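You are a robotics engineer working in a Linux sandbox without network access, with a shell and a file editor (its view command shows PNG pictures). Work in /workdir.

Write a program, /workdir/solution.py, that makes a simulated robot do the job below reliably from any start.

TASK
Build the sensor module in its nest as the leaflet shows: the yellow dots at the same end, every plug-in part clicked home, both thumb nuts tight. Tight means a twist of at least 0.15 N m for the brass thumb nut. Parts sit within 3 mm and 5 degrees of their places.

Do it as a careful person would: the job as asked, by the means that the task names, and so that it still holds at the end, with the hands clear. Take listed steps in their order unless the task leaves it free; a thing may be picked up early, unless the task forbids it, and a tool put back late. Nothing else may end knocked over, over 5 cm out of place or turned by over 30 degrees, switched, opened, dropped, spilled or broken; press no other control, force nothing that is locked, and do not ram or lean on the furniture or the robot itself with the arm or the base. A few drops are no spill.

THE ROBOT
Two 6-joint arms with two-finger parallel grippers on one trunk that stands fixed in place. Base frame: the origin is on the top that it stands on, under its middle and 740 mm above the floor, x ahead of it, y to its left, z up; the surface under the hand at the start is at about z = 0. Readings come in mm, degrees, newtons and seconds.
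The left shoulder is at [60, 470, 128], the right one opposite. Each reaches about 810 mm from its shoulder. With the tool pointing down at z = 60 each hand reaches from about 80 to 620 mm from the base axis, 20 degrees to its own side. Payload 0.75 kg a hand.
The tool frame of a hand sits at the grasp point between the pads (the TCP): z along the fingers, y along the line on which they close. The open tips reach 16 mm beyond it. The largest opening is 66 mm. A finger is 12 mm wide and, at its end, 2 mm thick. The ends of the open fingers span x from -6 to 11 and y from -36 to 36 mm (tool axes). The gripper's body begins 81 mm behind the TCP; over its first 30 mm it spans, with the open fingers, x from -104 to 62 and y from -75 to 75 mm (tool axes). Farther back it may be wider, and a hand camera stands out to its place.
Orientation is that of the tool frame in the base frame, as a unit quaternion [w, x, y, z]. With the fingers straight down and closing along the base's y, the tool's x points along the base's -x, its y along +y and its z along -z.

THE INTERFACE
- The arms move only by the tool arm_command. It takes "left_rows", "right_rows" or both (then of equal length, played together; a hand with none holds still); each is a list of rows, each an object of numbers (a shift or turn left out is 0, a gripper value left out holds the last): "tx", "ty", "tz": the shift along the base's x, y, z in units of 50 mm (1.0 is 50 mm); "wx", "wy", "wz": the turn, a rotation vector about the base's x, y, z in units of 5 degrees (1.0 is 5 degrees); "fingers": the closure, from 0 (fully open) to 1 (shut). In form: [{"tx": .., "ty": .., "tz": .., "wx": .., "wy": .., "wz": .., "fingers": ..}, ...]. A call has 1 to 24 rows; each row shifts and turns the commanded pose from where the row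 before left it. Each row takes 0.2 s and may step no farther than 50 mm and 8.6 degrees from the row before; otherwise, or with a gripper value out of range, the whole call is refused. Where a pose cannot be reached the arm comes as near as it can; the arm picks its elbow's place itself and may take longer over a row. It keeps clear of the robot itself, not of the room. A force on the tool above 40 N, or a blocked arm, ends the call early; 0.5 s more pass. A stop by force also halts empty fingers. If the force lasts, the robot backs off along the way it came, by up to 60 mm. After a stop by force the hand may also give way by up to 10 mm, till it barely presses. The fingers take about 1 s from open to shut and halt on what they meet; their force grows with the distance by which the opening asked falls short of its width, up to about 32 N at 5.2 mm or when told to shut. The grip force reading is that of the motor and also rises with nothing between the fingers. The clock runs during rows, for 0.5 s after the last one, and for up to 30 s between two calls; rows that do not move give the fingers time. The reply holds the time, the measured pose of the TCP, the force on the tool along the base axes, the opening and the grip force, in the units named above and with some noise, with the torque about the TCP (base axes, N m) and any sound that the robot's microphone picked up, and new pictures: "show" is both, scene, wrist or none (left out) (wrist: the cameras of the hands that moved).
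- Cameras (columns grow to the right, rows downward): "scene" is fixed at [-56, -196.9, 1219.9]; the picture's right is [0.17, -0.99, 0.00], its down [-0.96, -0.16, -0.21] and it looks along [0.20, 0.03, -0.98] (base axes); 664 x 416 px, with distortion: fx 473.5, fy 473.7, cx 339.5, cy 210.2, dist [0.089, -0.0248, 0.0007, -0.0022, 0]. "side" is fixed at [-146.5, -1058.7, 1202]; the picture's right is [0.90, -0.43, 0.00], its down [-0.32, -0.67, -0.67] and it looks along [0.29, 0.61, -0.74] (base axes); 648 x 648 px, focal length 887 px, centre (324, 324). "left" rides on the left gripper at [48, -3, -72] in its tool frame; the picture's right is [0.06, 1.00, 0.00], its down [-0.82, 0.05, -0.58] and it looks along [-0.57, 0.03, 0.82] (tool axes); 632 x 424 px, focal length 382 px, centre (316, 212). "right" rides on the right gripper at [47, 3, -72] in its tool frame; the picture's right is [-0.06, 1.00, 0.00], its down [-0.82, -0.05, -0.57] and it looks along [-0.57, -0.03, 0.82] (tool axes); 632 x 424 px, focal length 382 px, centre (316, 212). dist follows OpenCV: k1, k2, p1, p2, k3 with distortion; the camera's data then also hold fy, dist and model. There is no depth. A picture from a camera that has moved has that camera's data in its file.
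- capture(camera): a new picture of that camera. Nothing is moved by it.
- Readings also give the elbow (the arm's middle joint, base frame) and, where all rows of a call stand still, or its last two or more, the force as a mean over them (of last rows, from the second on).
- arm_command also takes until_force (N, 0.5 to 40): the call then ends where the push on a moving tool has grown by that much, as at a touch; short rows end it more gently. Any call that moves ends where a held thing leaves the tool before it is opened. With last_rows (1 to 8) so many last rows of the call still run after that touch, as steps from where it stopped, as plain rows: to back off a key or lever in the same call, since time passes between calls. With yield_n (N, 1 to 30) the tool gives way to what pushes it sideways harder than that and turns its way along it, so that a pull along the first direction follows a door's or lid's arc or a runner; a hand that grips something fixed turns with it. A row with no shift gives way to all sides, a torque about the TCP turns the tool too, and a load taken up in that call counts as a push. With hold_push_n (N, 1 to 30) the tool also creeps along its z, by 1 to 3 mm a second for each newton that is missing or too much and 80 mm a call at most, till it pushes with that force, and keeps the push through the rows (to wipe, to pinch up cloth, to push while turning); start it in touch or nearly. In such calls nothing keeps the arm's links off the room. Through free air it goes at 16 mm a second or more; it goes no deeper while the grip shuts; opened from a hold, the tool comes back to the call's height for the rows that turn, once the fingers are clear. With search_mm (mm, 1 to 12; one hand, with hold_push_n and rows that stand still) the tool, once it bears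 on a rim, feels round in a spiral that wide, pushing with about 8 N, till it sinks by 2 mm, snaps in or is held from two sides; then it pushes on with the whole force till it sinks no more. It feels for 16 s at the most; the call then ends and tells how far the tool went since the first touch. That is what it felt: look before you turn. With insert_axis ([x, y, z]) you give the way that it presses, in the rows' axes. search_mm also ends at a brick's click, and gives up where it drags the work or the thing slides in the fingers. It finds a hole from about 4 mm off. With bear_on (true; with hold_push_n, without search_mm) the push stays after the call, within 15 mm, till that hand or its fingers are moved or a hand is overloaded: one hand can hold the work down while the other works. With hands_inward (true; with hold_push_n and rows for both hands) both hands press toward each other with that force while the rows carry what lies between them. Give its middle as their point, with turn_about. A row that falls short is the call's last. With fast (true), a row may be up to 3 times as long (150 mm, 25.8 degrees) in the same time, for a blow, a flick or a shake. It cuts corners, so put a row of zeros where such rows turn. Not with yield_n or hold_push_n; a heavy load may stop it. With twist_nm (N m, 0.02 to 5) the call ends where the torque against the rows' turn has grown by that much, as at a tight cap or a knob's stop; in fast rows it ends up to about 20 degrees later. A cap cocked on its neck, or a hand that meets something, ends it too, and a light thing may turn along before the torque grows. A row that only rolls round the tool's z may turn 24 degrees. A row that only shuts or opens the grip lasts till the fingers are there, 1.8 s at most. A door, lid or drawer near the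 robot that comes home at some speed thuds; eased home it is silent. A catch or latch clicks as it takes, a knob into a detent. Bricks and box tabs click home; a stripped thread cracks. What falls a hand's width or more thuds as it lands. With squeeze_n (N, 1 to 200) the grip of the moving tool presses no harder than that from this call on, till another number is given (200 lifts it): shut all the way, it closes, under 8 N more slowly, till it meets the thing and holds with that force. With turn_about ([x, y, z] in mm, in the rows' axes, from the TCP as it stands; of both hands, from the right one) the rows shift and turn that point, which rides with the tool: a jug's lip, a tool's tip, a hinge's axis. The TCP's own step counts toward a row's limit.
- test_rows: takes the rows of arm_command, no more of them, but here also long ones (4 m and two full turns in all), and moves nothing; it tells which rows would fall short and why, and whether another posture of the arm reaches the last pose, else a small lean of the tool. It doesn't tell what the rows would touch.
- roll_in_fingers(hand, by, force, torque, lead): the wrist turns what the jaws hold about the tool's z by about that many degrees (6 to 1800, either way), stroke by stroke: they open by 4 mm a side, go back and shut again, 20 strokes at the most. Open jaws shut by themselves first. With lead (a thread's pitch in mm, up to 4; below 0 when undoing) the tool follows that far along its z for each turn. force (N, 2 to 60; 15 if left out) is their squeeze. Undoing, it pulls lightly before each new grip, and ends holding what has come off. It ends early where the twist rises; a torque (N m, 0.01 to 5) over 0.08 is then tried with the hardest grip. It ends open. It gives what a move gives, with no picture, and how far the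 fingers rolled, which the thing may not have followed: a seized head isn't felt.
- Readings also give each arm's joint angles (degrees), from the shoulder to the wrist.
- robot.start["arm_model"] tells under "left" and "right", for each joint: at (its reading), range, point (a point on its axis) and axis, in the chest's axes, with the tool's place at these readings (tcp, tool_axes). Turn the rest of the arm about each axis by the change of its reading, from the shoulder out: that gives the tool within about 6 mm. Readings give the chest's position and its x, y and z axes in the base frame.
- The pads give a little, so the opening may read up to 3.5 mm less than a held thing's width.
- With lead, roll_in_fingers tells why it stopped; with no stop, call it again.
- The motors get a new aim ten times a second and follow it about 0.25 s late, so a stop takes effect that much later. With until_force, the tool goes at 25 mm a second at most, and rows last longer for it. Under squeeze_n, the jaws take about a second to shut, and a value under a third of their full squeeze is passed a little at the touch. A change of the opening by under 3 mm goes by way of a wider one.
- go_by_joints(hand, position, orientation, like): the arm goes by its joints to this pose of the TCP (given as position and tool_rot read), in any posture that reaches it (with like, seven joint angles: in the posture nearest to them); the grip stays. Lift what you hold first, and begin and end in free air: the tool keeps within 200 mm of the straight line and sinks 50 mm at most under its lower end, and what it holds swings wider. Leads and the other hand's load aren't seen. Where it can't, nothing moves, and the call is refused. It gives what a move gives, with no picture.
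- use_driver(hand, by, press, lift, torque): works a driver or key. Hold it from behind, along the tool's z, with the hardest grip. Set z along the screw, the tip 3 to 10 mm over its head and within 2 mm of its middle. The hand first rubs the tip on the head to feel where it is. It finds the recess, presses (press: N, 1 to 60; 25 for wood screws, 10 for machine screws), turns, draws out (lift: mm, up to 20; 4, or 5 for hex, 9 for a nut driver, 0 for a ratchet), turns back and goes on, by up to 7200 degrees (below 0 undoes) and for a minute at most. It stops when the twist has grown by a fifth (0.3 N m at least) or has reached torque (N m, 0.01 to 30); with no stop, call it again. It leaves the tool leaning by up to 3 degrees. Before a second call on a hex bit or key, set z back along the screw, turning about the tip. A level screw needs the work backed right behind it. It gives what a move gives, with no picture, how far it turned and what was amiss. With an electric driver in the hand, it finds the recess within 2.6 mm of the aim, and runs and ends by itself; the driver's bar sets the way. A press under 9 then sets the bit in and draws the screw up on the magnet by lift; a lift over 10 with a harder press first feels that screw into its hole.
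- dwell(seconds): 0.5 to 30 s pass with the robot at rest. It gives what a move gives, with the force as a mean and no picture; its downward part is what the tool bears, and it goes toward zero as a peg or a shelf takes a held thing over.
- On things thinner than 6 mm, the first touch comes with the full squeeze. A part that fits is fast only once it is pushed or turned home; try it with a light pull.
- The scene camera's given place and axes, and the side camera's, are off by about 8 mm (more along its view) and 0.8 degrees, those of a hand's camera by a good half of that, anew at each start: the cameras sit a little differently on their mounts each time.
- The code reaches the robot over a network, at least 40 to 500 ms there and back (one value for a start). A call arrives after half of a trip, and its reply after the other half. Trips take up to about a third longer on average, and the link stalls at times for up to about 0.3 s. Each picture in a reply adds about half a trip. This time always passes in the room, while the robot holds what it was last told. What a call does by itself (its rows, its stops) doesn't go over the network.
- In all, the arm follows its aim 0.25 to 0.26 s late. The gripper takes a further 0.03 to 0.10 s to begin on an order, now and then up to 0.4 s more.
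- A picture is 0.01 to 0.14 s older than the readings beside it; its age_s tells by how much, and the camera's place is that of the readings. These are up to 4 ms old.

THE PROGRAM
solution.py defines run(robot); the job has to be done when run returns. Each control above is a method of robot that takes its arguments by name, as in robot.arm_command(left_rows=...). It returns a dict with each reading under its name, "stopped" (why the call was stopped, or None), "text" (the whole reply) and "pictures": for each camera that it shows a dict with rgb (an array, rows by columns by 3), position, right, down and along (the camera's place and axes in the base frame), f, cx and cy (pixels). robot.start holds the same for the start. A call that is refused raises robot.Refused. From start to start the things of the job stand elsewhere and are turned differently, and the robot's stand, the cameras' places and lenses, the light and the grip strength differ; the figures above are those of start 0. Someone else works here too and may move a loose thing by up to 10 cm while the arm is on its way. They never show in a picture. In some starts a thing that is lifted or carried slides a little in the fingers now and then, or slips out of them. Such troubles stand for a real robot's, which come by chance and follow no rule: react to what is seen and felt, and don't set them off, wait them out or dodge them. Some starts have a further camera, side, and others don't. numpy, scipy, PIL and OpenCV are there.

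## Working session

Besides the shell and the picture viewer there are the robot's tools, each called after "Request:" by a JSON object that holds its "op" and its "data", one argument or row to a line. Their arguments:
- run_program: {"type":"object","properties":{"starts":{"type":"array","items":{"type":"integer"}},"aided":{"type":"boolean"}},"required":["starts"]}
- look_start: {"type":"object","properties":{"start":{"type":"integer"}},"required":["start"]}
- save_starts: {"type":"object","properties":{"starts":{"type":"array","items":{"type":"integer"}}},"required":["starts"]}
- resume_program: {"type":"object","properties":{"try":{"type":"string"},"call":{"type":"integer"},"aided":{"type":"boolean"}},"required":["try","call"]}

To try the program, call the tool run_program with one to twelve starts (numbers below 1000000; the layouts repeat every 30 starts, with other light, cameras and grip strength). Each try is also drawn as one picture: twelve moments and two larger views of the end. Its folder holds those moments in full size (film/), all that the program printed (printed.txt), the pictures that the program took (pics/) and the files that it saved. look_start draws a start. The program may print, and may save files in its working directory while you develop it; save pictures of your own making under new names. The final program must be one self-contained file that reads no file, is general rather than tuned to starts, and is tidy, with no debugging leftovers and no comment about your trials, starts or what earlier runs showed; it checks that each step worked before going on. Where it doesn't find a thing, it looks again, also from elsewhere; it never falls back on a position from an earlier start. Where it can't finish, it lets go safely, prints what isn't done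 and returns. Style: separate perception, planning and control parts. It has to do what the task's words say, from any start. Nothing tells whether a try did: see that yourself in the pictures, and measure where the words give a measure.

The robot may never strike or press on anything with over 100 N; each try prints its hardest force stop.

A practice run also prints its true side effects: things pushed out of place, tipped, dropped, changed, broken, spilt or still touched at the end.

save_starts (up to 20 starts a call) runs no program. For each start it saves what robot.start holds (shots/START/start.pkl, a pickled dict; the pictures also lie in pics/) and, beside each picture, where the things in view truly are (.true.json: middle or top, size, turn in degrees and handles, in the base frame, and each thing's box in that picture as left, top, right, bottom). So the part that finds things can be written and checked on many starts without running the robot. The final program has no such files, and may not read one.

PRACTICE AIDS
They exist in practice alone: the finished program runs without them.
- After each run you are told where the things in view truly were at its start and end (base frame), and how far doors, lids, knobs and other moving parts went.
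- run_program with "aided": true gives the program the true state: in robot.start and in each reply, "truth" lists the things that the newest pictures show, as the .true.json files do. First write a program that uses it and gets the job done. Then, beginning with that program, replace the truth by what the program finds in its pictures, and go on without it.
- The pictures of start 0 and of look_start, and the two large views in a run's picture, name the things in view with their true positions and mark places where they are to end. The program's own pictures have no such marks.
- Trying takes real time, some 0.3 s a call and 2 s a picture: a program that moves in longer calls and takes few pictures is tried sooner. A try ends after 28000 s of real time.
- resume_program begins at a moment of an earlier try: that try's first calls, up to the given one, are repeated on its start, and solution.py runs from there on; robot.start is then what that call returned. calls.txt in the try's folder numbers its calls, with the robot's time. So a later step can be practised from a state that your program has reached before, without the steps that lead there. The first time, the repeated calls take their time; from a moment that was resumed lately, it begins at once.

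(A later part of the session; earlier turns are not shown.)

```bash
cd /workdir && cat src/f3_fit.py src/g_job.py
```

```text
# =============================================================================
# Control: putting parts in their seats
# =============================================================================

TIGHT = 0.15
LONG_STROKE, SHORT_STROKE, STROKES_TO_SEAT = 64.0, 40.0, 36
WIDE_GRIP, LIGHT_GRIP, FULL_GRIP = fingers_row(NUT_WIDTH + 6), fingers_row(NUT_WIDTH - 3.5), fingers_row(0)
# where to try for a seat, from the place that the picture gives: along and across the module
TRIALS = ((0, 0), (0, 0), (1.5, 0), (-1.5, 0), (0, 1.5), (0, -1.5), (3, 0), (-3, 0))
# parts that hide their seats when held, and from how high the empty hand looks at those beforehand
HIDING = {"board": 70, "cover": 80, "nut": 45}
MOST_LEAN = 3.8


def height_over(arm, home):
    return arm.tool[2, 3] - home[2, 3]


def plumb(arm, home, height):
    """The pose at a height over `home`, but sideways where the tool is now."""
    return shifted(home, (arm.tool - home)[:3, 3] * [1, 1, 0] + Z * height)


class Fitter(Handler):
    """Puts the held part in its seat; `home` is always the tool's pose with the part seated."""

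    def sight(self, shot, seat):
        """The pose of a seat as it shows in a picture."""
        base = self.bench.built_in(seat.on)
        others = [*self.bench.things, *[self.held] * (self.held is not None)]
        pivot = pose((base.frame @ seat.frame)[:3, 3])
        fit = fit_thing(shot.view(), base, (2, 2, 1, 0.4, 0.4, 0.6), others, pivot, (16, 8, 4))
        if fit.support < 0.2:
            raise Setback(f"the place of the {seat.kind} isn't seen")
        return fit.frame @ seat.frame

    def line_up(self, shot, move, seat):
        """Finds `home`, if the part still sits so in the fingers that it can be put in."""
        seated = self.tool_for(self.bench.built_in(seat.on).frame @ seat.frame, shot.tool)
        astray = difference(seated, move.give.tool)
        if norm(astray[3:]) > 20 or astray[2] < -4 \
                or self.terrain().room(shifted(seated, Z * 2), move.give.width, move.give.width + 4) < 0:
            raise Setback(f"the {seat.kind} has shifted too far in the fingers")
        return self.tool_for(move.goal, shot.tool)

    def enter(self, arm, home, seat, aside):
        """Lowers the part at a place; where it bears on a rim, rubs it lightly in a spiral. Tells if it went in."""
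        aim = shifted(home, self.bench.built_in(seat.on).frame[:3, :2] @ aside)
        plugged = seat.on == "board"
        deep, inside = max(seat.entry - 9, 0 if plugged else -1), seat.entry - (2.8 if plugged else 4.8)
        self.reach(arm, shifted(aim, Z * np.clip(height_over(arm, home), seat.entry + 1, seat.entry + 2.5)))
        arm.trace([(shifted(aim, Z * height), 0) for height in np.linspace(seat.entry, deep, 4)])
        if height_over(arm, home) > inside:
            centre, radius = plumb(arm, home, height_over(arm, home) - 1.5), 2.2 if plugged else 3.0
            spiral = [shifted(centre, radius * min(0.3 + k / 10, 1) * turn(Z * 45 * k)[:, 0]) for k in range(17)]
            arm.trace([(tool, 1.0) for tool in [*spiral, centre]] + [(plumb(arm, home, deep), 0)] * 2)
        if not self.still_holding():
            raise Setback(f"the {seat.kind} has slipped")
        return height_over(arm, home) < inside

    def press(self, arm, home):
        """Presses the part into its socket harder and harder, till it snaps; not hard if it stays as high as the rim."""
        start = plumb(arm, home, 0)
        for force in (4, 7, 10, 13, 17):
            if "snap" in arm.heard or norm((arm.tool - start)[:2, 3]) > 3 or force > 10 and height_over(arm, home) > 4.4:
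                break
            tool = shifted(start, Z * (height_over(arm, home) - 1.5))
            arm.trace([(tool, force - 1.5), (tool, force)])
        arm.step(arm.tool, free=False)
        return "snap" in arm.heard

    def lower(self, arm, home):
        """Slides the part down its posts or studs; tells if it got to their foot."""
        for _ in range(4):
            arm.trace([(plumb(arm, home, height), 0) for height in np.linspace(height_over(arm, home), -2, 4)[1:]])
            if height_over(arm, home) < 2.5:
                break
        return height_over(arm, home) < 3.6

    def push_home(self, arm, home, seat, aside):
        """One attempt to seat the held part; a plug-in part is home only once it is heard to snap."""
        arm.heard = ""
        entered = self.enter(arm, home, seat, aside)
        return self.press(arm, home) if seat.on == "board" else entered and self.lower(arm, home)

    def back_off(self, arm, home, seat):
        """Lifts the part for another attempt and looks; only a little if it may be stuck, lest the board come along."""
        height = height_over(arm, home)
        stuck = seat.on == "board" and height > 1
        arm.travel([arm.solve(plumb(arm, home, height + 4 if stuck else seat.entry + 12))], stride=8, rest=1, look=True)
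        return arm.shot(), stuck

    def install(self, move, seat):
        """Seats the held part, lets go and makes sure that it is there."""
        arm, thing, stuck = move.give.arm, self.held, False
        shot = self.carry(arm, shifted(self.tool_for(move.goal, move.give.tool), Z * (seat.entry + 12)))
        for aside in TRIALS:
            self.check_grasp(shot)
            if seat.kind not in HIDING and not stuck:
                move.goal = self.sight(shot, seat)
            home = self.line_up(shot, move, seat)
            if self.push_home(arm, home, seat, aside):
                break
            shot, stuck = self.back_off(arm, home, seat)
        else:
            raise Setback(f"the {seat.kind} doesn't go in")
        gripping = arm.tool
        self.let_go(arm, move.give.opening)
        if seat.on == "board":
            self.straighten(arm, gripping, move.give.opening, thing, seat)
        else:
            self.confirm(arm.shot(), thing, nearest_likeness(thing.kind, move.goal, thing.frame))
        self.count_in(thing, seat)

    def confirm(self, shot, thing, goal):
        """Makes sure by a picture that a part is in its seat."""
        fit = fit_thing(shot.view(), thing.at(goal), (2, 2, 1, 1.5, 1.5, 2), self.bench.without(thing))
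        miss = difference(fit.frame @ pose(thing.solid.middle), goal @ pose(thing.solid.middle))
        if fit.support < 0.2 or norm(miss[:2]) > 4 or miss[2] > 3:
            raise Setback(f"the {thing.kind} doesn't sit right")

    def straighten(self, arm, gripping, opening, thing, seat):
        """Looks at a part that has snapped in; while it leans, grips it again and rocks it upright."""
        for vigour in (1.0, 1.5, 2.0):
            shot = arm.shot()
            thing.frame = self.sight(shot, seat)
            fit, lean = lean_in_socket(shot.view(), thing, self.bench.without(thing))
            if abs(lean) < MOST_LEAN or fit.support < 0.25:
                return
            pivot = thing.frame @ pose(Z * NOSE / 2)
            self.reach(arm, gripping, 0.7, 2)
            arm.grip(0.0)
            tools = [pivot @ pose(rotation=turn(Y * -lean * vigour * share)) @ inverse(pivot) @ arm.tool for share in (0.5, 1, 1)]
            arm.trace([(tool, 3.0) for tool in tools])
            arm.step(arm.tool, free=False)
            self.lift_off(arm, opening)

    def count_in(self, thing, seat):
        """Notes a part as built in."""
        base = self.bench.built_in(seat.on)
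        self.held, self.hold.arm.heard = None, ""
        self.bench.loose = [other for other in self.bench.loose if other is not thing]
        if seat.kind == "cover":
            self.bench.built = [Thing("module", base.frame)]
        elif seat.on == "board":
            base.solid = Solid(base.solid.pieces + moved(thing.solid.pieces, seat.frame[:3, 3]))
        else:
            self.bench.built.append(Thing(thing.kind, base.frame @ seat.frame))

    def tighten(self, seat):
        """Runs a nut down its stud in light strokes, then turns it with a full grip until its twist stops the hand."""
        module = self.bench.built_in(seat.on).frame
        place = (module @ seat.frame)[:3, 3]
        arms = sorted(self.arms, key=lambda arm: arm is not self.active)
        arm, tool = screwing_pose(arms, place, place - module[:3, 3])
        self.hover(arm, shifted(tool, Z * 45), opening=NUT_WIDTH + 10, rest=1, look=True)
        tool = shifted(tool, (self.sight(arm.shot(), seat)[:3, 3] - place) * [1, 1, 0])
        self.reach(arm, shifted(tool, Z * 20), 0.8, 2)
        self.reach(arm, tool, 0.7, 2)
        self.run_down(arm, tool, seat)
        self.pull_up(arm, tool)
        self.free_hand()
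        self.bench.built[-1].frame[2, 3] = NUT_SEAT

    def run_down(self, arm, tool, seat):
        """Makes those of the light strokes that are still to be made."""
        while seat.strokes < STROKES_TO_SEAT:
            seat.strokes += 2
            arm.play([row for _ in range(2) for row in (
                WIDE_GRIP, *arm.rewind_rows(tool, -LONG_STROKE / 2), STILL, LIGHT_GRIP, *arm.roll_rows(LONG_STROKE), STILL)])
            if arm.width < NUT_WIDTH - 3.2:
                raise Setback("the fingers lost the nut")

    def pull_up(self, arm, tool):
        """Turns the nut till it has twice stopped the hand; as a stop eases the hand back, firm strokes follow each."""
        stops = 0
        for _ in range(24):
            arm.play([WIDE_GRIP, *arm.rewind_rows(tool @ pose(-2.5 * X), -SHORT_STROKE / 2), STILL, STILL, FULL_GRIP])
            if arm.wring(SHORT_STROKE, TIGHT):
                stops += 1
                for _ in range(1 + stops):
                    back = wrapped(heading(arm.tool[:3, 0]) - heading(tool[:3, 0])) - SHORT_STROKE / 2
                    arm.play([WIDE_GRIP, *arm.roll_rows(back), STILL, STILL, FULL_GRIP, *arm.roll_rows(SHORT_STROKE, 12.0), STILL])
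                if stops == 2:
                    return
                arm.grip(NUT_WIDTH + 6)
                arm.anchor()
        raise Setback("the nut doesn't get tight")
# =============================================================================
# The job
# =============================================================================

class Job(Fitter):
    def __init__(self, robot):
        super().__init__(robot)
        self.steps = leaflet_steps()

    def plan(self, thing, takes, seat, straight=True):
        terrain = self.terrain(thing)
        goal = self.bench.built_in(seat.on).frame @ seat.frame
        return plan_move(self.arms, thing.kind, takes, goal, terrain, free_spots(self.bench, terrain), straight)

    def bring(self, thing, seat, failed):
        """Brings a part to its seat, by way of the bench where it must be grasped anew."""
        for _ in range(4):
            takes = holds(self.arms, thing, self.terrain(thing))
            for key, hold in takes.items():
                hold.cost += 2.0 * sum(key[:2] == other[:2] and abs(wrapped(key[2] - other[2])) < 7 for other in failed)
            move = self.plan(thing, takes, seat)
            if move.final and seat.kind in HIDING:
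                self.hover(move.give.arm, shifted(move.give.tool, Z * HIDING[seat.kind]), opening=OPEN, rest=1, look=True)
                move.goal = self.sight(move.give.arm.shot(), seat)
            failed.append(move.take.key)
            self.take(thing, move.take)
            failed.pop()
            if move.final:
                return self.install(move, seat)
            thing = self.put_down(move)
        raise Setback(f"the {thing.kind} doesn't come to rest as planned")

    def recover(self, seat):
        """Leaves the working hand empty and free; a part that it still holds goes back on the bench."""
        for _ in range(3):
            with contextlib.suppress(Setback, self.robot.Refused):
                self.free_hand()
                if self.held is not None:
                    self.put_down(self.plan(self.held, {self.hold.key: self.hold}, seat, straight=False), checked=False)
                return
        raise LookupError("the hand can't be freed")

    def fill(self, seat):
        """Does one step of the leaflet, trying again after setbacks."""
        failed, awkward = [], []
        for _ in range(10):
            self.active.heard = ""
            try:
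                thing = self.find(seat.kind, awkward)
                awkward.append(thing.middle)
                return self.bring(thing, seat, failed)
            except (Setback, self.robot.Refused) as setback:
                print(f"{seat.kind}: {setback}")
                if seat.on == "board" and "snap" in self.active.heard:
                    self.count_in(thing, seat)
                    return self.recover(seat)
                self.recover(seat)
        raise LookupError(f"the {seat.kind} can't be put in")

    def fasten(self, seat):
        """Tightens a nut that is on its stud, trying again after setbacks."""
        for _ in range(3):
            try:
                return self.tighten(seat)
            except (Setback, self.robot.Refused) as setback:
                print(f"nut: {setback}")
                self.recover(seat)
        raise LookupError("the nut can't be tightened")

    def build(self):
        self.survey()
        while self.steps:
            self.fill(self.steps[0])
            if self.steps[0].kind == "nut":
                self.fasten(self.steps[0])
            self.steps.pop(0)

    def finish(self):
        """Takes the hands clear of the work."""
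        with contextlib.suppress(Setback, self.robot.Refused):
            self.free_hand()
            self.fly(self.active, stance(self.active, *PARKED), opening=OPEN)


def run(robot):
    job = Job(robot)
    try:
        job.build()
    except (LookupError, Setback) as trouble:
        print(f"Stopped: {trouble}. Not done: {', '.join(seat.kind for seat in job.steps)}.")
    job.finish()
```

```bash
cd /workdir && cat src/e1_arm.py src/f1_look.py src/f2_handle.py
```

```text
# =============================================================================
# Control: one arm
# =============================================================================

ROW_KEYS, ROW_UNITS = ("tx", "ty", "tz", "wx", "wy", "wz"), np.array([50.0, 50, 50, 5, 5, 5])
STILL = {"tx": 0.0}


def fingers_row(opening):
    return {"fingers": 1 - min(opening, OPEN) / OPEN}


def rotation_of(quaternion):
    return Rotation.from_quat(np.roll(quaternion, -1)).as_matrix()


class Arm:
    """Moves an arm by its true joint angles, making up for its sag and its joints' friction."""

    SAG = np.array([0, -0.16, -0.095, -0.8, -0.8, 0])
    SAG_BASE = np.array([0, -0.27, 0, 0, 0, 0])
    FRICTION = np.array([0.15, 0.3, 0.35, 0.13, 0.18, 0.15])
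    FRICTION_UNDER_LOAD = np.array([0, 0.11, 0, 0, 0, 0])
    STIFFNESS = np.array([0.75, 4.6, 4.0, 0.18, 0.65, 0.18])

    def __init__(self, robot, side):
        self.robot, self.side = robot, side
        self.kinematics = Kinematics(robot.start, side)
        self.offsets, self.bias = np.zeros(6), np.zeros(6)
        self.command, self.gain, self.heard = None, np.ones(3, np.float32), ""
        self.take(robot.start)
        self.given_mount = self.mount = inverse(self.read_pose()) @ camera_frame(self.reply["pictures"][side])

    def take(self, reply):
        """Keeps a reply's readings; the tool's place is read more finely than the joints are."""
        self.reply, self.width = reply, reply[self.side + "_width"]
        joints = np.array(reply[self.side + "_joint angles"])[JOINTS]
        levers = self.kinematics.jacobian(joints)[:3]
        miss = reply[self.side + "_position"] - self.kinematics.forward(joints)[:3, 3]
        self.reading = joints + levers.T @ np.linalg.solve(levers @ levers.T + 3 * np.eye(3), miss)

    def read_pose(self):
        return pose(self.reply[self.side + "_position"], rotation_of(self.reply[self.side + "_tool_rot"]))

    @property
    def joints(self):
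        return self.reading + self.offsets

    @property
    def tool(self):
        return self.kinematics.forward(self.joints)

    def solve(self, tool):
        joints = self.kinematics.solve(tool, reserve=0.0)
        if joints is None:
            raise Setback(f"the {self.side} arm can't reach {tool[:3, 3].round()}")
        return joints

    def shot(self):
        """The newest picture of the hand's camera."""
        if self.side not in (self.reply.get("pictures") or {}):
            self.play([STILL], look=True)
        return Shot(self, self.reply["pictures"][self.side], self.reading, self.width)

    def anchor(self):
        """Gives the arm a commanded pose that is known here; the hand must be in free air."""
        command = self.aim(self.joints, 0)
        target = self.kinematics.forward(command)
        orientation = np.roll(Rotation.from_matrix(target[:3, :3]).as_quat(), 1)
        self.take(self.robot.go_by_joints(hand=self.side, position=target[:3, 3].tolist(),
                                          orientation=orientation.tolist(), like=self.reply[self.side + "_joint angles"]))
        self.command, self.bias = command, np.zeros(6)

    def aim(self, joints, ways, force=None):
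        """The command that brings the joints there, moving the given ways and exerting a force."""
        weight = self.kinematics.weight(joints)
        command = joints - self.offsets + self.bias + self.SAG_BASE + self.SAG * weight
        if force is not None:
            torques = np.degrees(self.kinematics.jacobian(joints)[:3].T @ force) / 1000
            command = command + torques / self.STIFFNESS
        return command + ways * (self.FRICTION + self.FRICTION_UNDER_LOAD * np.abs(weight))

    def rows_to(self, commands, stride):
        rows, last = [], self.command
        for command in commands:
            for count in itertools.count(1):
                frames = [self.kinematics.forward(joints) for joints in np.linspace(last, command, count + 1)]
                steps = [difference(after, before) for before, after in zip(frames, frames[1:])]
                if all(norm(step[:3]) <= stride and norm(step[3:]) <= 8.4 for step in steps):
                    break
            rows += [dict(zip(ROW_KEYS, (step / ROW_UNITS).tolist())) for step in steps]
            last = command
        return rows

    def play(self, rows, look=False, **options):
        """Plays rows and notes what is heard meanwhile."""
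        for first in range(0, len(rows), 24):
            show = "wrist" if look and first + 24 >= len(rows) else "none"
            self.take(self.robot.arm_command(**{self.side + "_rows": rows[first:first + 24]}, show=show, **options))
            self.heard += "".join(line for line in self.reply["text"].splitlines() if line.startswith("heard"))
            if self.reply["stopped"] or "out of reach" in self.reply["text"]:
                self.command = None
                raise Setback(f"the {self.side} arm stopped: {self.reply['stopped'] or 'out of reach'}")

    def send(self, commands, opening=None, stride=48.0, rest=0, **options):
        rows = self.rows_to(commands, stride) + [STILL] * rest
        if opening is not None:
            rows[0] = {**rows[0], **fingers_row(opening)}
        self.command = commands[-1]
        self.play(rows, **options)

    def travel(self, path, **options):
        """Follows a path of joint angles."""
        self.bias = np.zeros(6)
        ways = np.sign(np.diff([self.joints, *path], axis=0))
        self.send([self.aim(joints, way) for joints, way in zip(path, ways)], **options)

    def step(self, target, force=None, free=True, **options):
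        """A short, exact move: joints that are there already get their command midway in their friction."""
        joints = self.solve(target)
        ways = np.sign(joints - self.joints) * (np.abs(joints - self.joints) > 0.03)
        middle = (self.joints + joints) / 2
        self.send([self.aim(middle, ways, force), self.aim(joints, ways, force)], **options)
        self.bias += 0.5 * free * np.abs(ways) * (joints - self.joints).clip(-0.5, 0.5)

    def trace(self, stations, **options):
        """Leads the tool through poses, a row for each, pressing down with the force given for each."""
        path = [self.joints] + [self.solve(tool) for tool, _ in stations]
        ways, commands = np.zeros(6), []
        for before, joints, (_, force) in zip(path, path[1:], stations):
            ways = np.where(np.abs(joints - before) > 0.03, np.sign(joints - before), ways)
            commands.append(self.aim(joints, ways, -Z * force))
        self.send(commands, **options)

    def roll_rows(self, angle, stride=23.5):
        """Rows that turn the hand about its own axis and nothing else."""
        count = int(abs(angle) / stride) + 1
        axis = self.kinematics.forward(self.reading if self.command is None else self.command)[:3, 2]
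        if self.command is not None:
            self.command = self.command + np.r_[np.zeros(5), angle * self.kinematics.signs[5]]
        return [dict(zip(ROW_KEYS[3:], (axis * angle / count / ROW_UNITS[3:]).tolist()))] * count

    def rewind_rows(self, tool, angle):
        """Rows that centre the hand on a pose anew and roll it to an angle from there."""
        joints = self.solve(tool)
        command = self.aim(joints, 0.5 * np.sign(joints - self.joints))
        roll, command[5] = (command[5] - self.command[5]) * self.kinematics.signs[5], self.command[5]
        rows, self.command = self.rows_to([command], 48.0), command
        return rows + self.roll_rows(roll + angle)

    def wring(self, angle, torque):
        """Turns the hand slowly about its own axis; tells whether the torque against it grew by so much."""
        try:
            self.play(self.roll_rows(angle, 6.0), twist_nm=torque)
        except Setback:
            if "torque grew" not in self.reply["text"]:
                raise
            return True
        return False

    def grip(self, opening, **options):
        self.play([fingers_row(opening)], **options)
# =============================================================================
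# Control: moving over the bench and looking at it
# =============================================================================

NOTHING = np.zeros((0, 3))
# the camera's distance from the waist, its bearing (outward is positive), its height and the tool's lean
PARKED = (210, 25, 380, -10)
SWEEP = ((150, 40, 380, -16), (250, 22, 385, -12), (250, -8, 385, -12), (150, -22, 380, -16),
         (270, -38, 380, -12), (290, -66, 375, -12), (150, -85, 380, -16))


def stance(arm, radius, bearing, height, lean):
    shoulder = arm.kinematics.shoulder
    bearing *= np.sign(shoulder[1])
    rotation = tool_down(bearing, lean)
    eye = shoulder * [1, 1, 0] + radius * turn(Z * bearing)[:, 0] + height * Z
    return arm.solve(pose(eye - rotation @ arm.given_mount[:3, 3], rotation))


class Mover:
    """Leads one arm at a time over the bench while the other waits out of the way."""

    def __init__(self, robot):
        self.robot = robot
        self.arms = [Arm(robot, side) for side in ("left", "right")]
        self.bench = Bench(self.arms)
        self.active = None

    def terrain(self, *without):
        return Terrain(self.bench.without(*without), self.bench.clutter)

    def use(self, arm):
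        """Makes this the working arm."""
        if self.active is not None and self.active is not arm:
            self.fly(self.active, stance(self.active, *PARKED))
        self.active = arm

    def fly(self, arm, joints, then=(), terrain=None, carried=NOTHING, **options):
        """Lifts the hand and takes it by a free way to a raised posture, and on from there."""
        if arm.command is None:
            arm.anchor()
        raised = overhead(arm.kinematics, arm.tool, carried)
        path = [raised] * 2 if arm.kinematics.forward(raised)[2, 3] > arm.tool[2, 3] + 3 else []
        path += route(arm.kinematics, raised, joints, terrain or self.terrain(), carried)
        arm.travel(path + list(then), **options)

    def hover(self, arm, tool, carried=NOTHING, **options):
        """Brings the hand down to a pose from straight above it."""
        self.use(arm)
        above = overhead(arm.kinematics, tool, carried, 15.0)
        self.fly(arm, above, [above, arm.solve(tool)], carried=carried, **options)

    def look_at(self, target, distance, arms=None, **wishes):
        """A picture of a place by the first of the arms that can look at it, or None."""
        terrain = self.terrain()
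        arms = arms or sorted(self.arms, key=lambda arm: norm(target - arm.kinematics.shoulder) - 120 * (arm is self.active))
        for arm in arms:
            joints = viewpoint(arm, np.asarray(target, float), distance, terrain, **wishes)
            if joints is not None:
                self.use(arm)
                self.fly(arm, joints, terrain=terrain, opening=OPEN, rest=1, look=True)
                return arm.shot()
        return None

    def sweep(self, arm, more=0):
        """Pictures of an arm's side of the bench from high above."""
        shots = []
        self.use(arm)
        self.fly(arm, stance(arm, *PARKED), opening=OPEN)
        for radius, bearing, height, lean in SWEEP:
            arm.travel([stance(arm, radius, bearing + more, height, lean)], rest=1, look=True)
            shots.append(arm.shot())
        return shots

    def survey(self):
        """Gets to know the cameras, the joints' zeros and where everything lies."""
        for arm in self.arms:
            arm.anchor()
            arm.travel([stance(arm, *PARKED)])
        shots = []
        for arm in self.arms:
            shots += self.sweep(arm)
            calibrate_camera(arm, shots[-len(SWEEP):])
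        views = [shot.view() for shot in shots]
        fit, view = find_large("nest", views)
        if fit.support < 0.3:
            raise Setback("the nest wasn't found")
        calibration = Calibration(self.arms)
        calibration.add(shots[views.index(view)], fit)
        calibration.solve()
        self.calibrate(calibration, shots)
        views = [shot.view() for shot in shots]
        for kind in ("tray", "board", "cover"):
            self.bench.note_large(kind, views)
        self.bench.note_ground(views)
        self.bench.note_parts(views)

    def calibrate(self, calibration, shots):
        """Adds views of the nest, with the wrists turned this way and that."""
        def take_in(shot):
            view, nest = shot.view(), Thing("nest", calibration.nest)
            if angle_between(view.eye - nest.middle, Z) < 48 and coverage(view, nest) > 0.5:
                fit = locate(view, nest, reach=90)
                if fit.support > 0.45:
                    calibration.add(shot, fit)
                    calibration.solve()

        for shot in shots:
            take_in(shot)
        for arm in self.arms[::-1]:
            near_end = np.sign((arm.kinematics.shoulder - calibration.nest[:3, 3]) @ calibration.nest[:3, 0])
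            for along, distance, spin in ((40, 330, 0), (0, 300, 90), (50, 290, -90)):
                shot = self.look_at(apply(calibration.nest, (near_end * along, 0, 20)), distance, [arm], spin=spin)
                if shot is not None:
                    take_in(shot)
                    shots.append(shot)
        for arm in self.arms:
            arm.kinematics.limits += arm.offsets[:, None]
        self.bench.fixtures.append(Thing("plate", calibration.nest))
        self.bench.built.append(Thing("housing", calibration.nest))

    def inspect(self, thing):
        """Looks at a loose thing from near by; returns it as it is found there, or None."""
        shot = self.look_at(thing.middle, 330 if thing.kind in LARGE else 230)
        self.bench.loose.remove(thing)
        if shot is None:
            return None
        view = shot.view()
        if thing.kind in LARGE:
            fit = locate(view, thing, self.bench.things, 40, (8, 8, 5, 4, 4, 5) if thing.kind == "board" else RESTING)
            self.bench.loose += [thing.at(fit.frame)] if fit.support > 0.35 else []
        for tray in self.bench.of_kind("tray"):
            if tray.distance(thing.middle)[0] < 40:
                fit = fit_thing(view, tray, (4, 4, 0.3, 0.1, 0.1, 2), self.bench.things, reaches=(16, 8, 4))
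                tray.frame = levelled(fit.frame) if fit.support > 0.3 else tray.frame
        self.bench.note_parts([view])
        same = [other for other in self.bench.of_kind(thing.kind) if norm(other.middle - thing.middle) < 25]
        if not same and thing.kind not in LARGE and not any(other.distance(thing.middle)[0] < 3 for other in self.bench.loose):
            fit = fit_thing(view, thing, LEANING, self.bench.things)
            same = [thing.at(fit.frame)] if fit.support > 0.45 else []
            self.bench.loose += same
        return min(same, key=lambda other: norm(other.middle - thing.middle), default=None)

    def look_around(self, kind, place):
        """Looks for a thing that has left a place; tells whether one more of its kind is known now."""
        known, views = len(self.bench.of_kind(kind)), []
        for spin in (0, 90, -90):
            shot = self.look_at(place * [1, 1, 0], 390, spin=spin)
            if shot is not None:
                views.append(shot.view())
                if kind in LARGE:
                    self.bench.note_large(kind, views)
                self.bench.note_parts(views[-1:])
            if len(self.bench.of_kind(kind)) > known:
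                return True
        return False

    def look_everywhere(self, more):
        """Forgets the loose things and finds them anew."""
        arms = sorted(self.arms, key=lambda arm: arm is not self.active)
        views = [shot.view() for arm in arms for shot in self.sweep(arm, more)]
        self.bench.loose = self.bench.of_kind("tray")
        for kind in ("tray", "board", "cover"):
            if self.bench.built_in(kind) is None:
                self.bench.note_large(kind, views)
        self.bench.note_parts(views)

    def find(self, kind, awkward=()):
        """A loose thing of a kind, freshly seen from near by; those at awkward places are left for last."""
        def reluctance(thing):
            return thing.doubt + min(thing.seen_from, 1000) / 2000 + sum(norm(thing.middle - place) < 15 for place in awkward)

        for more in (8, -8, None):
            for _ in range(6):
                if not self.bench.of_kind(kind):
                    break
                thing = min(self.bench.of_kind(kind), key=reluctance)
                found = self.inspect(thing)
                if found is not None:
                    return found
                self.look_around(kind, thing.middle)
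            if more is not None:
                self.look_everywhere(more)
        raise LookupError(f"no {kind} is to be seen")
# =============================================================================
# Control: taking parts, carrying them and putting them down
# =============================================================================

class Handler(Mover):
    """Handles one part at a time; `grasp` is the pose of the held part in the tool frame."""

    def __init__(self, robot):
        super().__init__(robot)
        self.held = self.hold = self.grasp = self.imprint = None

    def reach(self, arm, target, tolerance=0.4, tries=3):
        """Steps to a pose until the readings show it; height counts less than the sideways miss."""
        for _ in range(tries):
            arm.step(target)
            miss = difference(target, arm.tool)
            if norm(miss[:3] * [1, 1, 0.4]) < tolerance and norm(miss[3:]) < 1.5 * tolerance:
                break

    def take(self, thing, hold):
        """Grips a thing and lifts it."""
        arm, way = hold.arm, rising(hold.tool)
        tips = apply(hold.tool, finger_points(hold.width, hold.opening))[:, 2].min()
        top = apply(thing.frame, GRIPS[thing.kind][0][2])[2] + 5 if thing.kind in LARGE else thing.corners[:, 2].max()
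        height = max(top, tips + 10) + 10 + 10 * (thing.kind == "cover") - tips
        self.hover(arm, shifted(hold.tool, way * height), opening=hold.opening, rest=1, look=True)
        fit = refit(arm.shot().view(), thing, self.bench.without(thing))
        if fit.support < 0.3:
            raise Setback(f"the {thing.kind} isn't where it was seen")
        if thing.kind != "cover" or norm(thing.at(fit.frame).middle - thing.middle) > 4:
            frame = nearest_likeness(thing.kind, fit.frame, thing.frame)
            hold, thing.frame = replace(hold, tool=frame @ inverse(thing.frame) @ hold.tool), frame
        tool = settled(hold.tool, hold.width, self.terrain(thing))
        self.reach(arm, shifted(tool, way * (height - 6)), 0.8, 2)
        self.reach(arm, tool, 0.7, 2)
        arm.grip(0.0, look=True)
        if not hold.width - 4.5 < arm.width < hold.width + 2:
            raise Setback(f"the fingers closed to {arm.width:.0f} mm on the {thing.kind}")
        self.held, self.hold, self.grasp = thing, hold, pinched(thing.kind, inverse(arm.tool) @ thing.frame)
        self.bench.loose.remove(thing)
        thing.frame, thing.light = arm.tool @ self.grasp, 1.0 if thing.kind in LARGE else 0.65
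        self.imprint = None if thing.kind in LARGE else Imprint(arm.shot(), thing)
        arm.travel([arm.solve(shifted(tool, way * 30))], stride=12, rest=1, look=True)
        self.check_grasp(arm.shot(), refine=True)

    def still_holding(self):
        return self.hold.arm.width > self.hold.width - 4.5

    def check_grasp(self, shot, refine=False):
        """Measures how the part sits in the fingers."""
        thing, tool = self.held, shot.tool
        motion, likeness = self.imprint.follow(shot) if self.imprint else (np.eye(4), 1.0)
        thing.frame = tool @ motion @ self.grasp
        if refine or not self.imprint:
            fit = fit_in_hand(shot, thing, self.bench.things)
            thing.frame, likeness = fit.frame, likeness if self.imprint else fit.support
        if likeness < 0.2 or not self.still_holding():
            raise Setback(f"the {thing.kind} has slipped")
        self.grasp, self.imprint = inverse(tool) @ thing.frame, self.imprint and Imprint(shot, thing)

    def tool_for(self, goal, like):
        """The tool's pose, near a planned one, that gives the held part a pose."""
        return nearest_likeness(self.held.kind, goal, like @ self.grasp) @ inverse(self.grasp)

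    def load(self):
        """Points on the held part, in the tool frame."""
        return apply(self.grasp, spanned(Thing(self.held.kind, np.eye(4))))

    def carry(self, arm, tool):
        """Takes the held part to a pose of the tool and looks."""
        self.hover(arm, tool, self.load(), rest=1, look=True)
        return arm.shot()

    def lift_off(self, arm, opening):
        """Opens the fingers, lifts them off and looks."""
        arm.grip(opening)
        arm.travel([arm.solve(shifted(arm.tool, rising(arm.tool) * 28))], stride=12, rest=1, look=True)

    def let_go(self, arm, opening):
        """Leaves the held thing where it is, as a loose one."""
        thing, self.held = self.held, None
        thing.frame, thing.light = arm.tool @ self.grasp, 1.0
        self.bench.loose.append(thing)
        self.lift_off(arm, opening)
        return thing

    def tool_on_bench(self, move):
        """The tool's pose that rests the held part on the bench, as nearly in the planned way as the hand can."""
        planned, wanted = move.give.tool, self.tool_for(move.goal, move.give.tool)
        step = difference(wanted, planned)
        tool = stepped(planned, step * min(15 / (norm(step[3:]) + 1e-6), 1))
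        lowest = min(apply(tool, self.load())[:, 2].min(),
                     apply(tool, finger_points(move.give.width, move.give.opening))[:, 2].min() - 0.5)
        return shifted(tool, -Z * lowest)

    def put_down(self, move, checked=True):
        """Stands the held part on the bench."""
        arm = move.give.arm
        shot = self.carry(arm, shifted(self.tool_on_bench(move), Z * 22))
        if checked:
            self.check_grasp(shot)
        tool = self.tool_on_bench(move)
        self.reach(arm, shifted(tool, Z * 4), 0.8, 2)
        arm.step(shifted(tool, -Z * 1.5), free=False)
        thing = self.let_go(arm, move.give.opening)
        thing.frame = nearest_likeness(thing.kind, move.goal, thing.frame)
        return thing

    def free_hand(self):
        """After a setback: lets go of what isn't held properly, notes what has fallen, and lifts the hand."""
        arm = self.active
        if self.held is not None and not self.still_holding():
            thing, self.held = self.held, None
            place = apply(arm.tool @ self.grasp, thing.solid.middle)
            thing.frame, thing.light = shifted(thing.frame, (place - thing.middle) * [1, 1, 0]), 1.0
            thing.frame = shifted(thing.frame, -Z * thing.corners[:, 2].min())
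            self.bench.loose.append(thing)
        if self.held is None and arm.width < OPEN - 5:
            arm.grip(arm.width + 8)
        if arm.command is None:
            with contextlib.suppress(Setback):
                arm.play([{"tz": 0.3}] * int(np.clip((150 - arm.tool[2, 3]) / 15, 1, 5)))
            arm.anchor()
```

```bash
cd /workdir && cat src/d3_grasps.py src/d2_clearance.py src/c6_bench.py
```

```text
# =============================================================================
# Planning: grasps, and regrasps by way of the bench
# =============================================================================

NUT_WIDTH = 24.0
FLAT = ("fuse", *CARD_COLOURS)
# for each kind: the axis along which the fingers close, the width there and the point between the pads
GRIPS = {"spacer": [(Y, 12.0, (0, 0, 8.6))], "nut": [(Y, NUT_WIDTH, (0, 0, 12.0))],
         "board": [(axis, 29.0, (-9.5, 0, PCB + 5.9)) for axis in (Y, -Y)], "cover": [(Y, 57.2, (0, 0, 42))],
         "plug": [(Y, 28.0, (0, 0, 16)), (X, 13.0, (0, 0, 16))],
         "relay": [(Y, 28.0, (0, 0, 21)), (X, 13.9, (0, 0, 21))],
         "fuse": [(Y, 26.0, (0, 0, 17)), (X, 8.7, (0, 0, 17))],
         **{kind: [(Y, 27.7, (0, 0, 22)), (X, 6.7, (0, 0, 25))] for kind in CARD_COLOURS}}
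ANGLES = np.array([base + more for base in (0, 90, 180, 270) for more in (-48, -30, -20, -10, 0, 10, 20, 30, -42, -36, 36)])
MARGIN_COST = {0: 7.0, 2: 2.5, 4: 1.0, 6: 0.7, 7: 0.4, 11: 0.1, 14: 0.0, 16: 0.0}


@dataclass
class Hold:
    """A way for an arm to hold a part that has a given pose."""
    arm: object
    key: tuple
    tool: np.ndarray
    width: float
    opening: float
    cost: float


@functools.lru_cache(maxsize=None)
def grasps(kind):
    """All poses of the tool in a part's frame, each with its name and the width that it grips."""
    found = []
    for (number, (axis, width, point)), angle in itertools.product(enumerate(GRIPS[kind]), ANGLES):
        along = turn(axis * angle) @ -Z
        rotation = np.stack([np.cross(axis, along), axis, along], 1)
        found.append(((number, angle), pose(point - rotation @ PAD, rotation), width))
    return found


def likenesses(kind, frame):
    """The poses of a part that can't be told from this one."""
    if kind == "board":
        return [frame]
    if kind not in ROUND:
        return [frame, frame @ flat_pose(0, 0, 0, 180)]
    level = frame @ flat_pose(0, 0, 0, heading(frame[2, :2]))
    frames = [level @ flat_pose(0, 0, 0, yaw) for yaw in range(0, 360, 20 if abs(frame[2, 2]) > 0.9 else 180)]
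    if kind == "spacer":
        frames += [other @ pose(Z * SPACER_HEIGHT, turn(Y * 180)) for other in frames]
    return frames


def nearest_likeness(kind, goal, frame):
    """Of the poses that look like the goal, the one turned most like the frame."""
    best = max(likenesses(kind, goal), key=lambda other: np.sum(other[:3, :3] * frame[:3, :3]))
    return best @ flat_pose(0, 0, 0, heading(frame[:3, 0] @ best[:3, :3])) if kind in ROUND else best


def pinched(kind, grasp):
    """A part's pose in the tool frame after the closing fingers have centred it."""
    across = grasp[1, :3]
    face = across * [1, 1, 0] if kind in ROUND else across * (np.abs(across) == np.abs(across).max())
    point = np.array(GRIPS[kind][0][2], float)
    return pose(apply(grasp, point) * [1, 0, 1], grasp[:3, :3] @ swing(face, across)) @ pose(-point)


def rising(tool):
    """The direction nearest to the vertical in which the open fingers can leave a part."""
    return unit(Z - tool[:3, 1] * tool[2, 1])


def assess(arm, tool, width, terrain):
    """The best opening for a grasp and how awkward that grasp is, or None if it can't be made."""
    postures = []
    for height in (0, 32):
        postures.append(arm.kinematics.solve(shifted(tool, rising(tool) * height)))
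        if postures[-1] is None:
            return None
    options = []
    for spare, doubt in ((14, 0.0), (7, 0.8)):
        opening = min(width + spare, OPEN)
        room = terrain.room(tool, width, opening)
        if room >= 0:
            options.append((MARGIN_COST[room] + doubt, opening))
        if room >= 7:
            break
    if not options:
        return None
    cost, opening = min(options)
    strain = max(1 - min(map(arm.kinematics.room, postures)) / 12, 0) + max(48 - postures[0][2], 0) / 15
    return opening, cost + 2 * strain + (angle_between(tool[:3, 2], -Z) / 25) ** 2


def seating_cost(arm, tool, thing):
    """What makes a hold poor for putting a part in: a stretched arm, a slanting view, a nut seen from the module."""
    sight = -tool[:3, :3] @ arm.mount[:3, 3]
    turned_away = thing.kind == "nut" and (1 + unit(sight[:2]) @ thing.frame[:2, 0])
    stretch = max(50 - arm.kinematics.solve(tool)[2], 0)
    return stretch / 4 + max(angle_between(sight, -Z) - 55, 0) / 3 + turned_away


def settled(tool, width, terrain):
    """A grasp raised just so far that the fingertips stay off what the part rests on."""
    tips = apply(tool, finger_points(width, width + 7))
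    tips = tips[tips[:, 2] < tips[:, 2].min() + 6]
    return shifted(tool, Z * max((terrain.heights(tips)[0] + 1.0 - tips[:, 2]).max(), 0))


def holds(arms, thing, terrain, seated=False):
    """The best hold of each arm for each grasp of a part; when seated, only grasps that can put it in."""
    most_tilt = 32 if seated and thing.kind not in FLAT else 51
    best = {}
    for frame in likenesses(thing.kind, thing.frame):
        for name, grasp, width in grasps(thing.kind):
            tool = frame @ grasp
            if -tool[2, 2] < np.cos(np.radians(most_tilt)) or abs(tool[2, 1]) > 0.7 or (seated and not grasp[1, 1]):
                continue
            raised = settled(tool, width, terrain)
            lift = raised[2, 3] - tool[2, 3]
            if lift > (1.0 if seated else 5.0):
                continue
            for arm in arms:
                verdict, key = assess(arm, raised, width, terrain), (arm.side, *name)
                if verdict:
                    cost = verdict[1] + 0.1 * lift + (seating_cost(arm, raised, thing) if seated else 0)
                    if key not in best or cost < best[key].cost:
                        best[key] = Hold(arm, key, raised, width, verdict[0], cost)
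    return best


def screwing_pose(arms, nut, outward):
    """An arm and the upright pose of its tool from which it can turn a seated nut both ways."""
    options = []
    for arm, yaw in itertools.product(arms, (0, 180)):
        tool = pose(nut * [1, 1, 0] + Z * (NUT_SEAT + 24.5), turn(Z * (heading(outward) + yaw)) @ turn(X * 180))
        joints = arm.kinematics.solve(tool)
        if joints is not None and abs(joints[5]) < 135:
            options.append((yaw / 180 + 2 * max(1 - arm.kinematics.room(joints) / 12, 0) + 0.5 * arms.index(arm), arm, tool))
    if not options:
        raise Setback("no hand can turn the nut")
    return min(options, key=lambda option: option[0])[1:]


def link(takes, gives):
    """The cheapest pair of holds with the same grasp: cost, hold to take and hold to give."""
    pairs = [(takes[key].cost + gives[key].cost, takes[key], gives[key]) for key in takes if key in gives]
    return min(pairs, key=lambda pair: pair[0], default=(np.inf, None, None))


@dataclass
class Move:
    """One carry of a part: how it is taken, how it is let go, and its pose then."""
    take: Hold
    give: Hold
    goal: np.ndarray
    final: bool


def plan_move(arms, kind, takes, seat, terrain, spots, straight=True):
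    """The next carry on a part's way to its seat: straight there, or to the bench for a better grasp."""
    seats = holds(arms, Thing(kind, seat), terrain, seated=True)
    cost, take, give = link(takes, seats) if straight else (np.inf, None, None)
    plans = [(cost, Move(take, give, seat, True))]
    stages = []
    turns = [entry for entry in resting_turns(kind) if entry[2] < 3]
    for level, rests in enumerate((turns[:1], turns[1:]) if kind not in LARGE else (turns[:1],)):
        if min(plan[0] for plan in plans) < 5 + 14 * level + 4 * (kind == "fuse"):
            break
        for (rotation, period, _), spot in itertools.product(rests, spots):
            for yaw in range(0, 360 if kind == "board" else period, 30):
                frame = resting(kind, turn(Z * yaw) @ rotation, *spot, 0.0)
                if terrain.heights(spanned(Thing(kind, frame)))[3].max() == 0:
                    gives = holds(arms, Thing(kind, frame), terrain)
                    stages.append((link(gives, seats)[0] + 4, gives, frame))
        useful = sorted(stages, key=lambda stage: stage[0])[:30]
        for rest, gives, frame in stages:
            rest = min([rest] + [link(gives, onward)[0] + 4 + later for later, onward, _ in useful])
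            cost, take, give = link(takes, gives)
            plans.append((cost + (rest if straight else min(rest, 50)), Move(take, give, frame, False)))
    cost, move = min(plans, key=lambda plan: plan[0])
    if not np.isfinite(cost):
        raise Setback(f"no grasp brings the {kind} to its place")
    return move


def spanned(thing):
    """Points all over a thing's underside."""
    low, high = thing.solid.low, thing.solid.high
    return np.vstack([thing.corners, apply(thing.frame, face_points(low, [high[0], *low[1:]], [low[0], high[1], low[2]], 8))])


def free_spots(bench, terrain, count=4):
    """Bare places on the bench, with the most room around them, that lie apart from each other."""
    step = int(Mosaic.CELL)
    bare = ndimage.binary_closing(bench.bare, np.ones((3, 3))) & (terrain.layers[0, ::step, ::step] == 0)
    room = ndimage.distance_transform_edt(bare) * step
    places = np.stack(np.indices(room.shape), -1) * step + AREA_LOW
    reaches = np.array([np.linalg.norm(places - shoulder[:2], axis=2) for shoulder in bench.shoulders])
    room[(reaches.min(0) < 250) | (reaches.min(0) > 540) | (places[..., 0] < 60) | (places[..., 0] > 480)] = 0
    spots = []
    for number in range(count):
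        liking = np.minimum(room, 70) - 0.02 * np.abs(reaches.min(0) - 380)
        liking -= 0.5 * (reaches.max(0) - 560).clip(0) if number < 2 else 0.1 * (reaches[0] - 480).clip(0)
        cell = np.unravel_index(np.where(room > 28, liking, -np.inf).argmax(), room.shape)
        if room[cell] > 28:
            spots.append(places[cell])
            room[np.linalg.norm(places - places[cell], axis=2) < 110] = 0
    return spots


@dataclass
class Seat:
    """Where a part belongs: its pose on the thing that takes it, and how far above that they first meet."""
    kind: str
    on: str
    frame: np.ndarray
    entry: float


def leaflet_steps():
    """The seats in the leaflet's order; of two like parts, the one that is harder to get at comes first."""
    sockets = {kind: [Seat(kind, "board", pose((x, 0, SOCKET_TOP - NOSE)), NOSE) for other, x, *_ in SOCKETS if other == kind]
               for kind, *_ in SOCKETS}
    return [*(Seat("spacer", "housing", pose((x, y, HOUSING_TOP)), POST_TOP - HOUSING_TOP) for x, y in POSTS),
            Seat("board", "housing", pose(Z * (HOUSING_TOP + SPACER_HEIGHT)), POST_TOP - HOUSING_TOP - SPACER_HEIGHT),
            *(sockets[kind][0] for kind in (*CARD_COLOURS, "relay")), *sockets["fuse"][::-1], *sockets["plug"],
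            Seat("cover", "housing", pose(Z * HOUSING_TOP), STUD_TOP - HOUSING_TOP),
            *(Seat("nut", "module", flat_pose(x, 0, THREAD_TOP, 180 * (x < 0)), STUD_TOP - THREAD_TOP) for x in STUDS)]
# =============================================================================
# Planning: room for the hand
# =============================================================================

def face_points(a, b, c, gap):
    """A grid of points on the parallelogram with the corner a and its neighbours b and c."""
    a, b, c = np.array([a, b, c], float)
    u, v = (np.linspace(0, 1, int(norm(end - a) / gap) + 2) for end in (b, c))
    return (a + u[:, None, None] * (b - a) + v[:, None] * (c - a)).reshape(-1, 3)


PASSING_HEIGHT = 105.0
BODY_POINTS = np.concatenate([
    face_points((-104, -32, -86), (-104, 32, -86), (-30, -32, -84), 15),
    face_points((-104, -32, -110), (-104, 32, -110), (-100, -32, -135), 20),
    face_points((-30, -76, -81), (-30, 76, -81), (36, -76, -81), 20),
    face_points((61, -18, -62), (61, 18, -62), (34, -18, -81), 12),
    face_points((70, -18, -78), (70, 18, -78), (60, -18, -108), 14),
    face_points((-45, -45, -200), (-45, 45, -200), (45, -45, -200), 45)])


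@functools.lru_cache(maxsize=None)
def finger_points(width, opening):
    """Points on the fingers in all places between two openings, in the tool frame."""
    points = []
    for side, back in itertools.product((1, -1), (0, 3, 7, 12, 18, 26, 36, 50, 66)):
        inner, outer = finger_corners(width, side, back), finger_corners(opening, side, back)
        points.append(face_points(inner[0], inner[2], outer[1], 3.5 + back / 6))
    return np.concatenate(points)


class Terrain:
    """How high things stand over each square millimetre, as they are and widened by some margins."""

    MARGINS = (0, 2, 4, 7, 11, 16)
    TALL = 255

    def __init__(self, things, unknown=None):
        heights = np.zeros((AREA_HIGH - AREA_LOW).astype(int), np.uint8)
        hulls = [apply(thing.frame, hull) for thing in things for hull in thing.solid.hulls]
        for hull in sorted(hulls, key=lambda hull: hull[:, 2].max()):
            corners = np.round(4 * (hull[:, :2] - AREA_LOW)[:, ::-1]).astype(np.int32)
            cv2.fillConvexPoly(heights, cv2.convexHull(corners), round(min(hull[:, 2].max(), self.TALL)), shift=2)
        if unknown is not None:
            heights = np.maximum(heights, cv2.resize(unknown, heights.shape[::-1], interpolation=cv2.INTER_NEAREST))
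        layers = [heights]
        for more in np.diff(self.MARGINS):
            layers.append(cv2.dilate(layers[-1], cv2.getStructuringElement(cv2.MORPH_ELLIPSE, (2 * more + 1,) * 2)))
        self.layers = np.array(layers)

    def heights(self, points):
        """The heights under points, one row for each margin."""
        cells = (points[:, :2] - AREA_LOW + 0.5).astype(int).clip(0, np.array(self.layers.shape[1:]) - 1)
        heights = self.layers[:, cells[:, 0], cells[:, 1]].astype(float)
        heights[heights == self.TALL] = np.inf
        return heights

    def margin(self, points):
        """The widest margin by which all the points clear everything; below zero if they don't."""
        clear = int((self.heights(points) <= points[:, 2]).all(1).sum())
        return self.MARGINS[clear - 1] if clear else -1

    def room(self, tool, width, opening):
        """The margin that the hand has at a pose."""
        body = self.margin(apply(tool, BODY_POINTS) - 6 * Z) - 4
        return min(self.margin(apply(tool, finger_points(width, opening))), 2 * body)


def arm_points(kinematics, joints, carried):
    """Points on the underside of the forearm, the hand and what it carries."""
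    elbow, wrist, _, tool = kinematics.chain(joints)
    fingers = finger_points(OPEN, OPEN)[::6]
    return np.vstack([np.linspace(elbow, wrist, 10) - 40 * Z, apply(tool, np.vstack([BODY_POINTS, fingers, carried]))])


def leeway(kinematics, joints, terrain, carried):
    """The margin that the arm and its load have in a posture."""
    load = apply(kinematics.forward(joints), carried) - kinematics.shoulder
    if (np.hypot(load[:, 0], load[:, 1]) < 105).any():
        return -1
    return terrain.margin(arm_points(kinematics, joints, carried) - 10 * Z)


def drawn_back(kinematics, joints, radius, height):
    """A posture with the same waist and roll, but with the hand upright, high and no farther out than `radius`."""
    reach = np.clip(norm((kinematics.forward(joints)[:3, 3] - kinematics.shoulder)[:2]), min(radius, 300), radius)
    posture = kinematics.solve(pose(kinematics.shoulder * [1, 1, 0] + [reach, 0, height], tool_down()))
    posture[[0, 5]] = joints[[0, 5]]
    return posture


def route(kinematics, begin, end, terrain, carried):
    """A path of joint angles between two raised postures that keeps clear of everything."""
    @functools.lru_cache(maxsize=None)
    def margin(first, last):
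        count = int(np.abs(np.subtract(last, first)) @ [0.5, 0.5, 0.5, 0.2, 0.2, 0.2]) + 2
        return min(leeway(kinematics, joints, terrain, carried) for joints in np.linspace(first, last, count + 1)[1:])

    def paths():
        yield [end]
        for radius, height in ((480, 180), (380, 200), (300, 230), (220, 280)):
            first, last = (drawn_back(kinematics, joints, radius, height) for joints in (begin, end))
            yield from ([last, end], [first, end], [first, last, end])
            for roll in (begin[5], end[5], -90.0, 90.0):
                yield [first, np.r_[first[:5], roll], np.r_[last[:5], roll], last, end]

    most = min(leeway(kinematics, joints, terrain, carried) for joints in (begin, end))
    for needed in (min(most, 11), min(most, 2)):
        for path in paths():
            if all(margin(tuple(a), tuple(b)) >= max(needed, 0) for a, b in zip([begin, *path], path)):
                return path
    raise Setback("there is no free way for the hand")


def overhead(kinematics, tool, carried, least=0.0):
    """A posture above a pose: so high that the fingers and their load pass over the module, if that can be reached."""
    lowest = apply(tool, np.vstack([finger_points(OPEN, OPEN), carried]))[:, 2].min()
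    for lift in np.linspace(max(PASSING_HEIGHT - lowest, least), 0, 12):
        joints = kinematics.solve(shifted(tool, Z * lift), reserve=0.3 * (lift > 0))
        if joints is not None:
            return joints
    raise Setback(f"{tool[:3, 3].round()} is out of reach")


def viewpoint(arm, target, distance, terrain, spin=None, azimuth=None, carried=np.zeros((0, 3))):
    """A posture from which the hand's camera looks steeply at a place, or None.

    `spin` is the roll that the wrist should have, `azimuth` the direction in which the camera should look.
    """
    kinematics, options = arm.kinematics, []
    sight = unit([-0.4, 0, 1])
    bearing = heading(target - kinematics.shoulder)
    for roll, lean in itertools.product(range(-150, 180, 30), range(-30, 60, 10)):
        rotation = tool_down(bearing, lean) @ turn(Z * roll)
        tool = pose(target - rotation @ (arm.mount[:3, 3] + distance * sight), rotation)
        slant, joints = angle_between(rotation @ sight, -Z), kinematics.solve(tool)
        if joints is not None and slant < 42:
            cost = (abs(slant - 24) / 10) ** 2 + abs(lean) / 30
            cost += np.abs(joints - arm.joints)[3:].max() / 60 if spin is None else abs(roll - spin) / 20
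            cost += 0 if azimuth is None else abs(wrapped(heading(rotation @ sight) - azimuth)) / 15
            options.append((cost, joints))
    for _, joints in sorted(options, key=lambda option: option[0]):
        if terrain.margin(arm_points(kinematics, joints, carried) - 20 * Z) >= 16:
            return joints
    return None
# =============================================================================
# Perception: what is known of the bench
# =============================================================================

class Bench:
    """The fixtures, the loose things and those that are built in already."""

    def __init__(self, arms):
        self.shoulders = [arm.kinematics.shoulder * [1, 1, 0] for arm in arms]
        self.fixtures = [Thing("mast", np.eye(4))] + [Thing("arm base", pose(place)) for place in self.shoulders]
        self.loose, self.built = [], []
        self.bare = self.clutter = None

    @property
    def things(self):
        return self.fixtures + self.built + self.loose

    @property
    def large(self):
        return self.fixtures + self.built + [thing for thing in self.loose if thing.kind in LARGE]

    def without(self, *some):
        return [thing for thing in self.things if not any(thing is other for other in some)]

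    def of_kind(self, kind):
        return [thing for thing in self.loose if thing.kind == kind]

    def built_in(self, kind):
        return next((thing for thing in self.built if thing.kind == kind), None)

    def replace(self, kind, things):
        self.loose = [thing for thing in self.loose if thing.kind != kind] + things

    def note_large(self, kind, views):
        known = [thing for thing in self.large if thing.kind != kind]
        spread = (15, 15, 8, 8, 8, 5) if kind == "board" else (15, 15, 2, 0.5, 0.5, 5)
        fit, view = find_large(kind, views, known, spread)
        if fit.support > 0.3:
            self.replace(kind, [Thing(kind, fit.frame if kind == "board" else levelled(fit.frame))])

    def note_ground(self, views):
        """Finds the leaflet, the bare parts of the bench and dark things that have no model."""
        ground = Mosaic(views, 0)
        leaflet = find_leaflet(ground, self.large)
        self.fixtures += [leaflet] if leaflet else []
        self.bare = ground.share["bench"] > 0.6
        dark = ground.share["dark"] > 0.7
        for thing in self.large:
            dark[ground.under(thing, 30)] = False
        self.clutter = 16 * ndimage.binary_opening(dark, np.ones((2, 2))).astype(np.uint8)

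    def note_parts(self, views):
        """Takes in the small parts that the views show, unless they are known from a better view."""
        order = list(KINDS_OF_COLOUR)
        sightings = [(view, blob) for view in views for blob in find_blobs(view, self.large)
                     if min(norm(blob.place - place) for place in self.shoulders) < 700]
        for view, blob in sorted(sightings, key=lambda pair: (order.index(pair[1].colour), pair[1].range)):
            sight = view.eye + np.outer(view.depth(blob.place) + np.arange(-24, 25, 4), view.rays(blob.pixels.mean(0)))
            near = [thing for thing in self.loose if thing.kind not in LARGE and thing.distance(sight).min() < 6]
            stale = [thing for thing in near if thing.kind in KINDS_OF_COLOUR[blob.colour] and blob.range < 0.8 * thing.seen_from]
            if len(stale) < len(near) and not stale:
                continue
            thing = identify(view, blob, self.without(*stale))
            if thing.doubt < 0.45:
                self.loose = [other for other in self.loose if other not in stale] + [thing]
```

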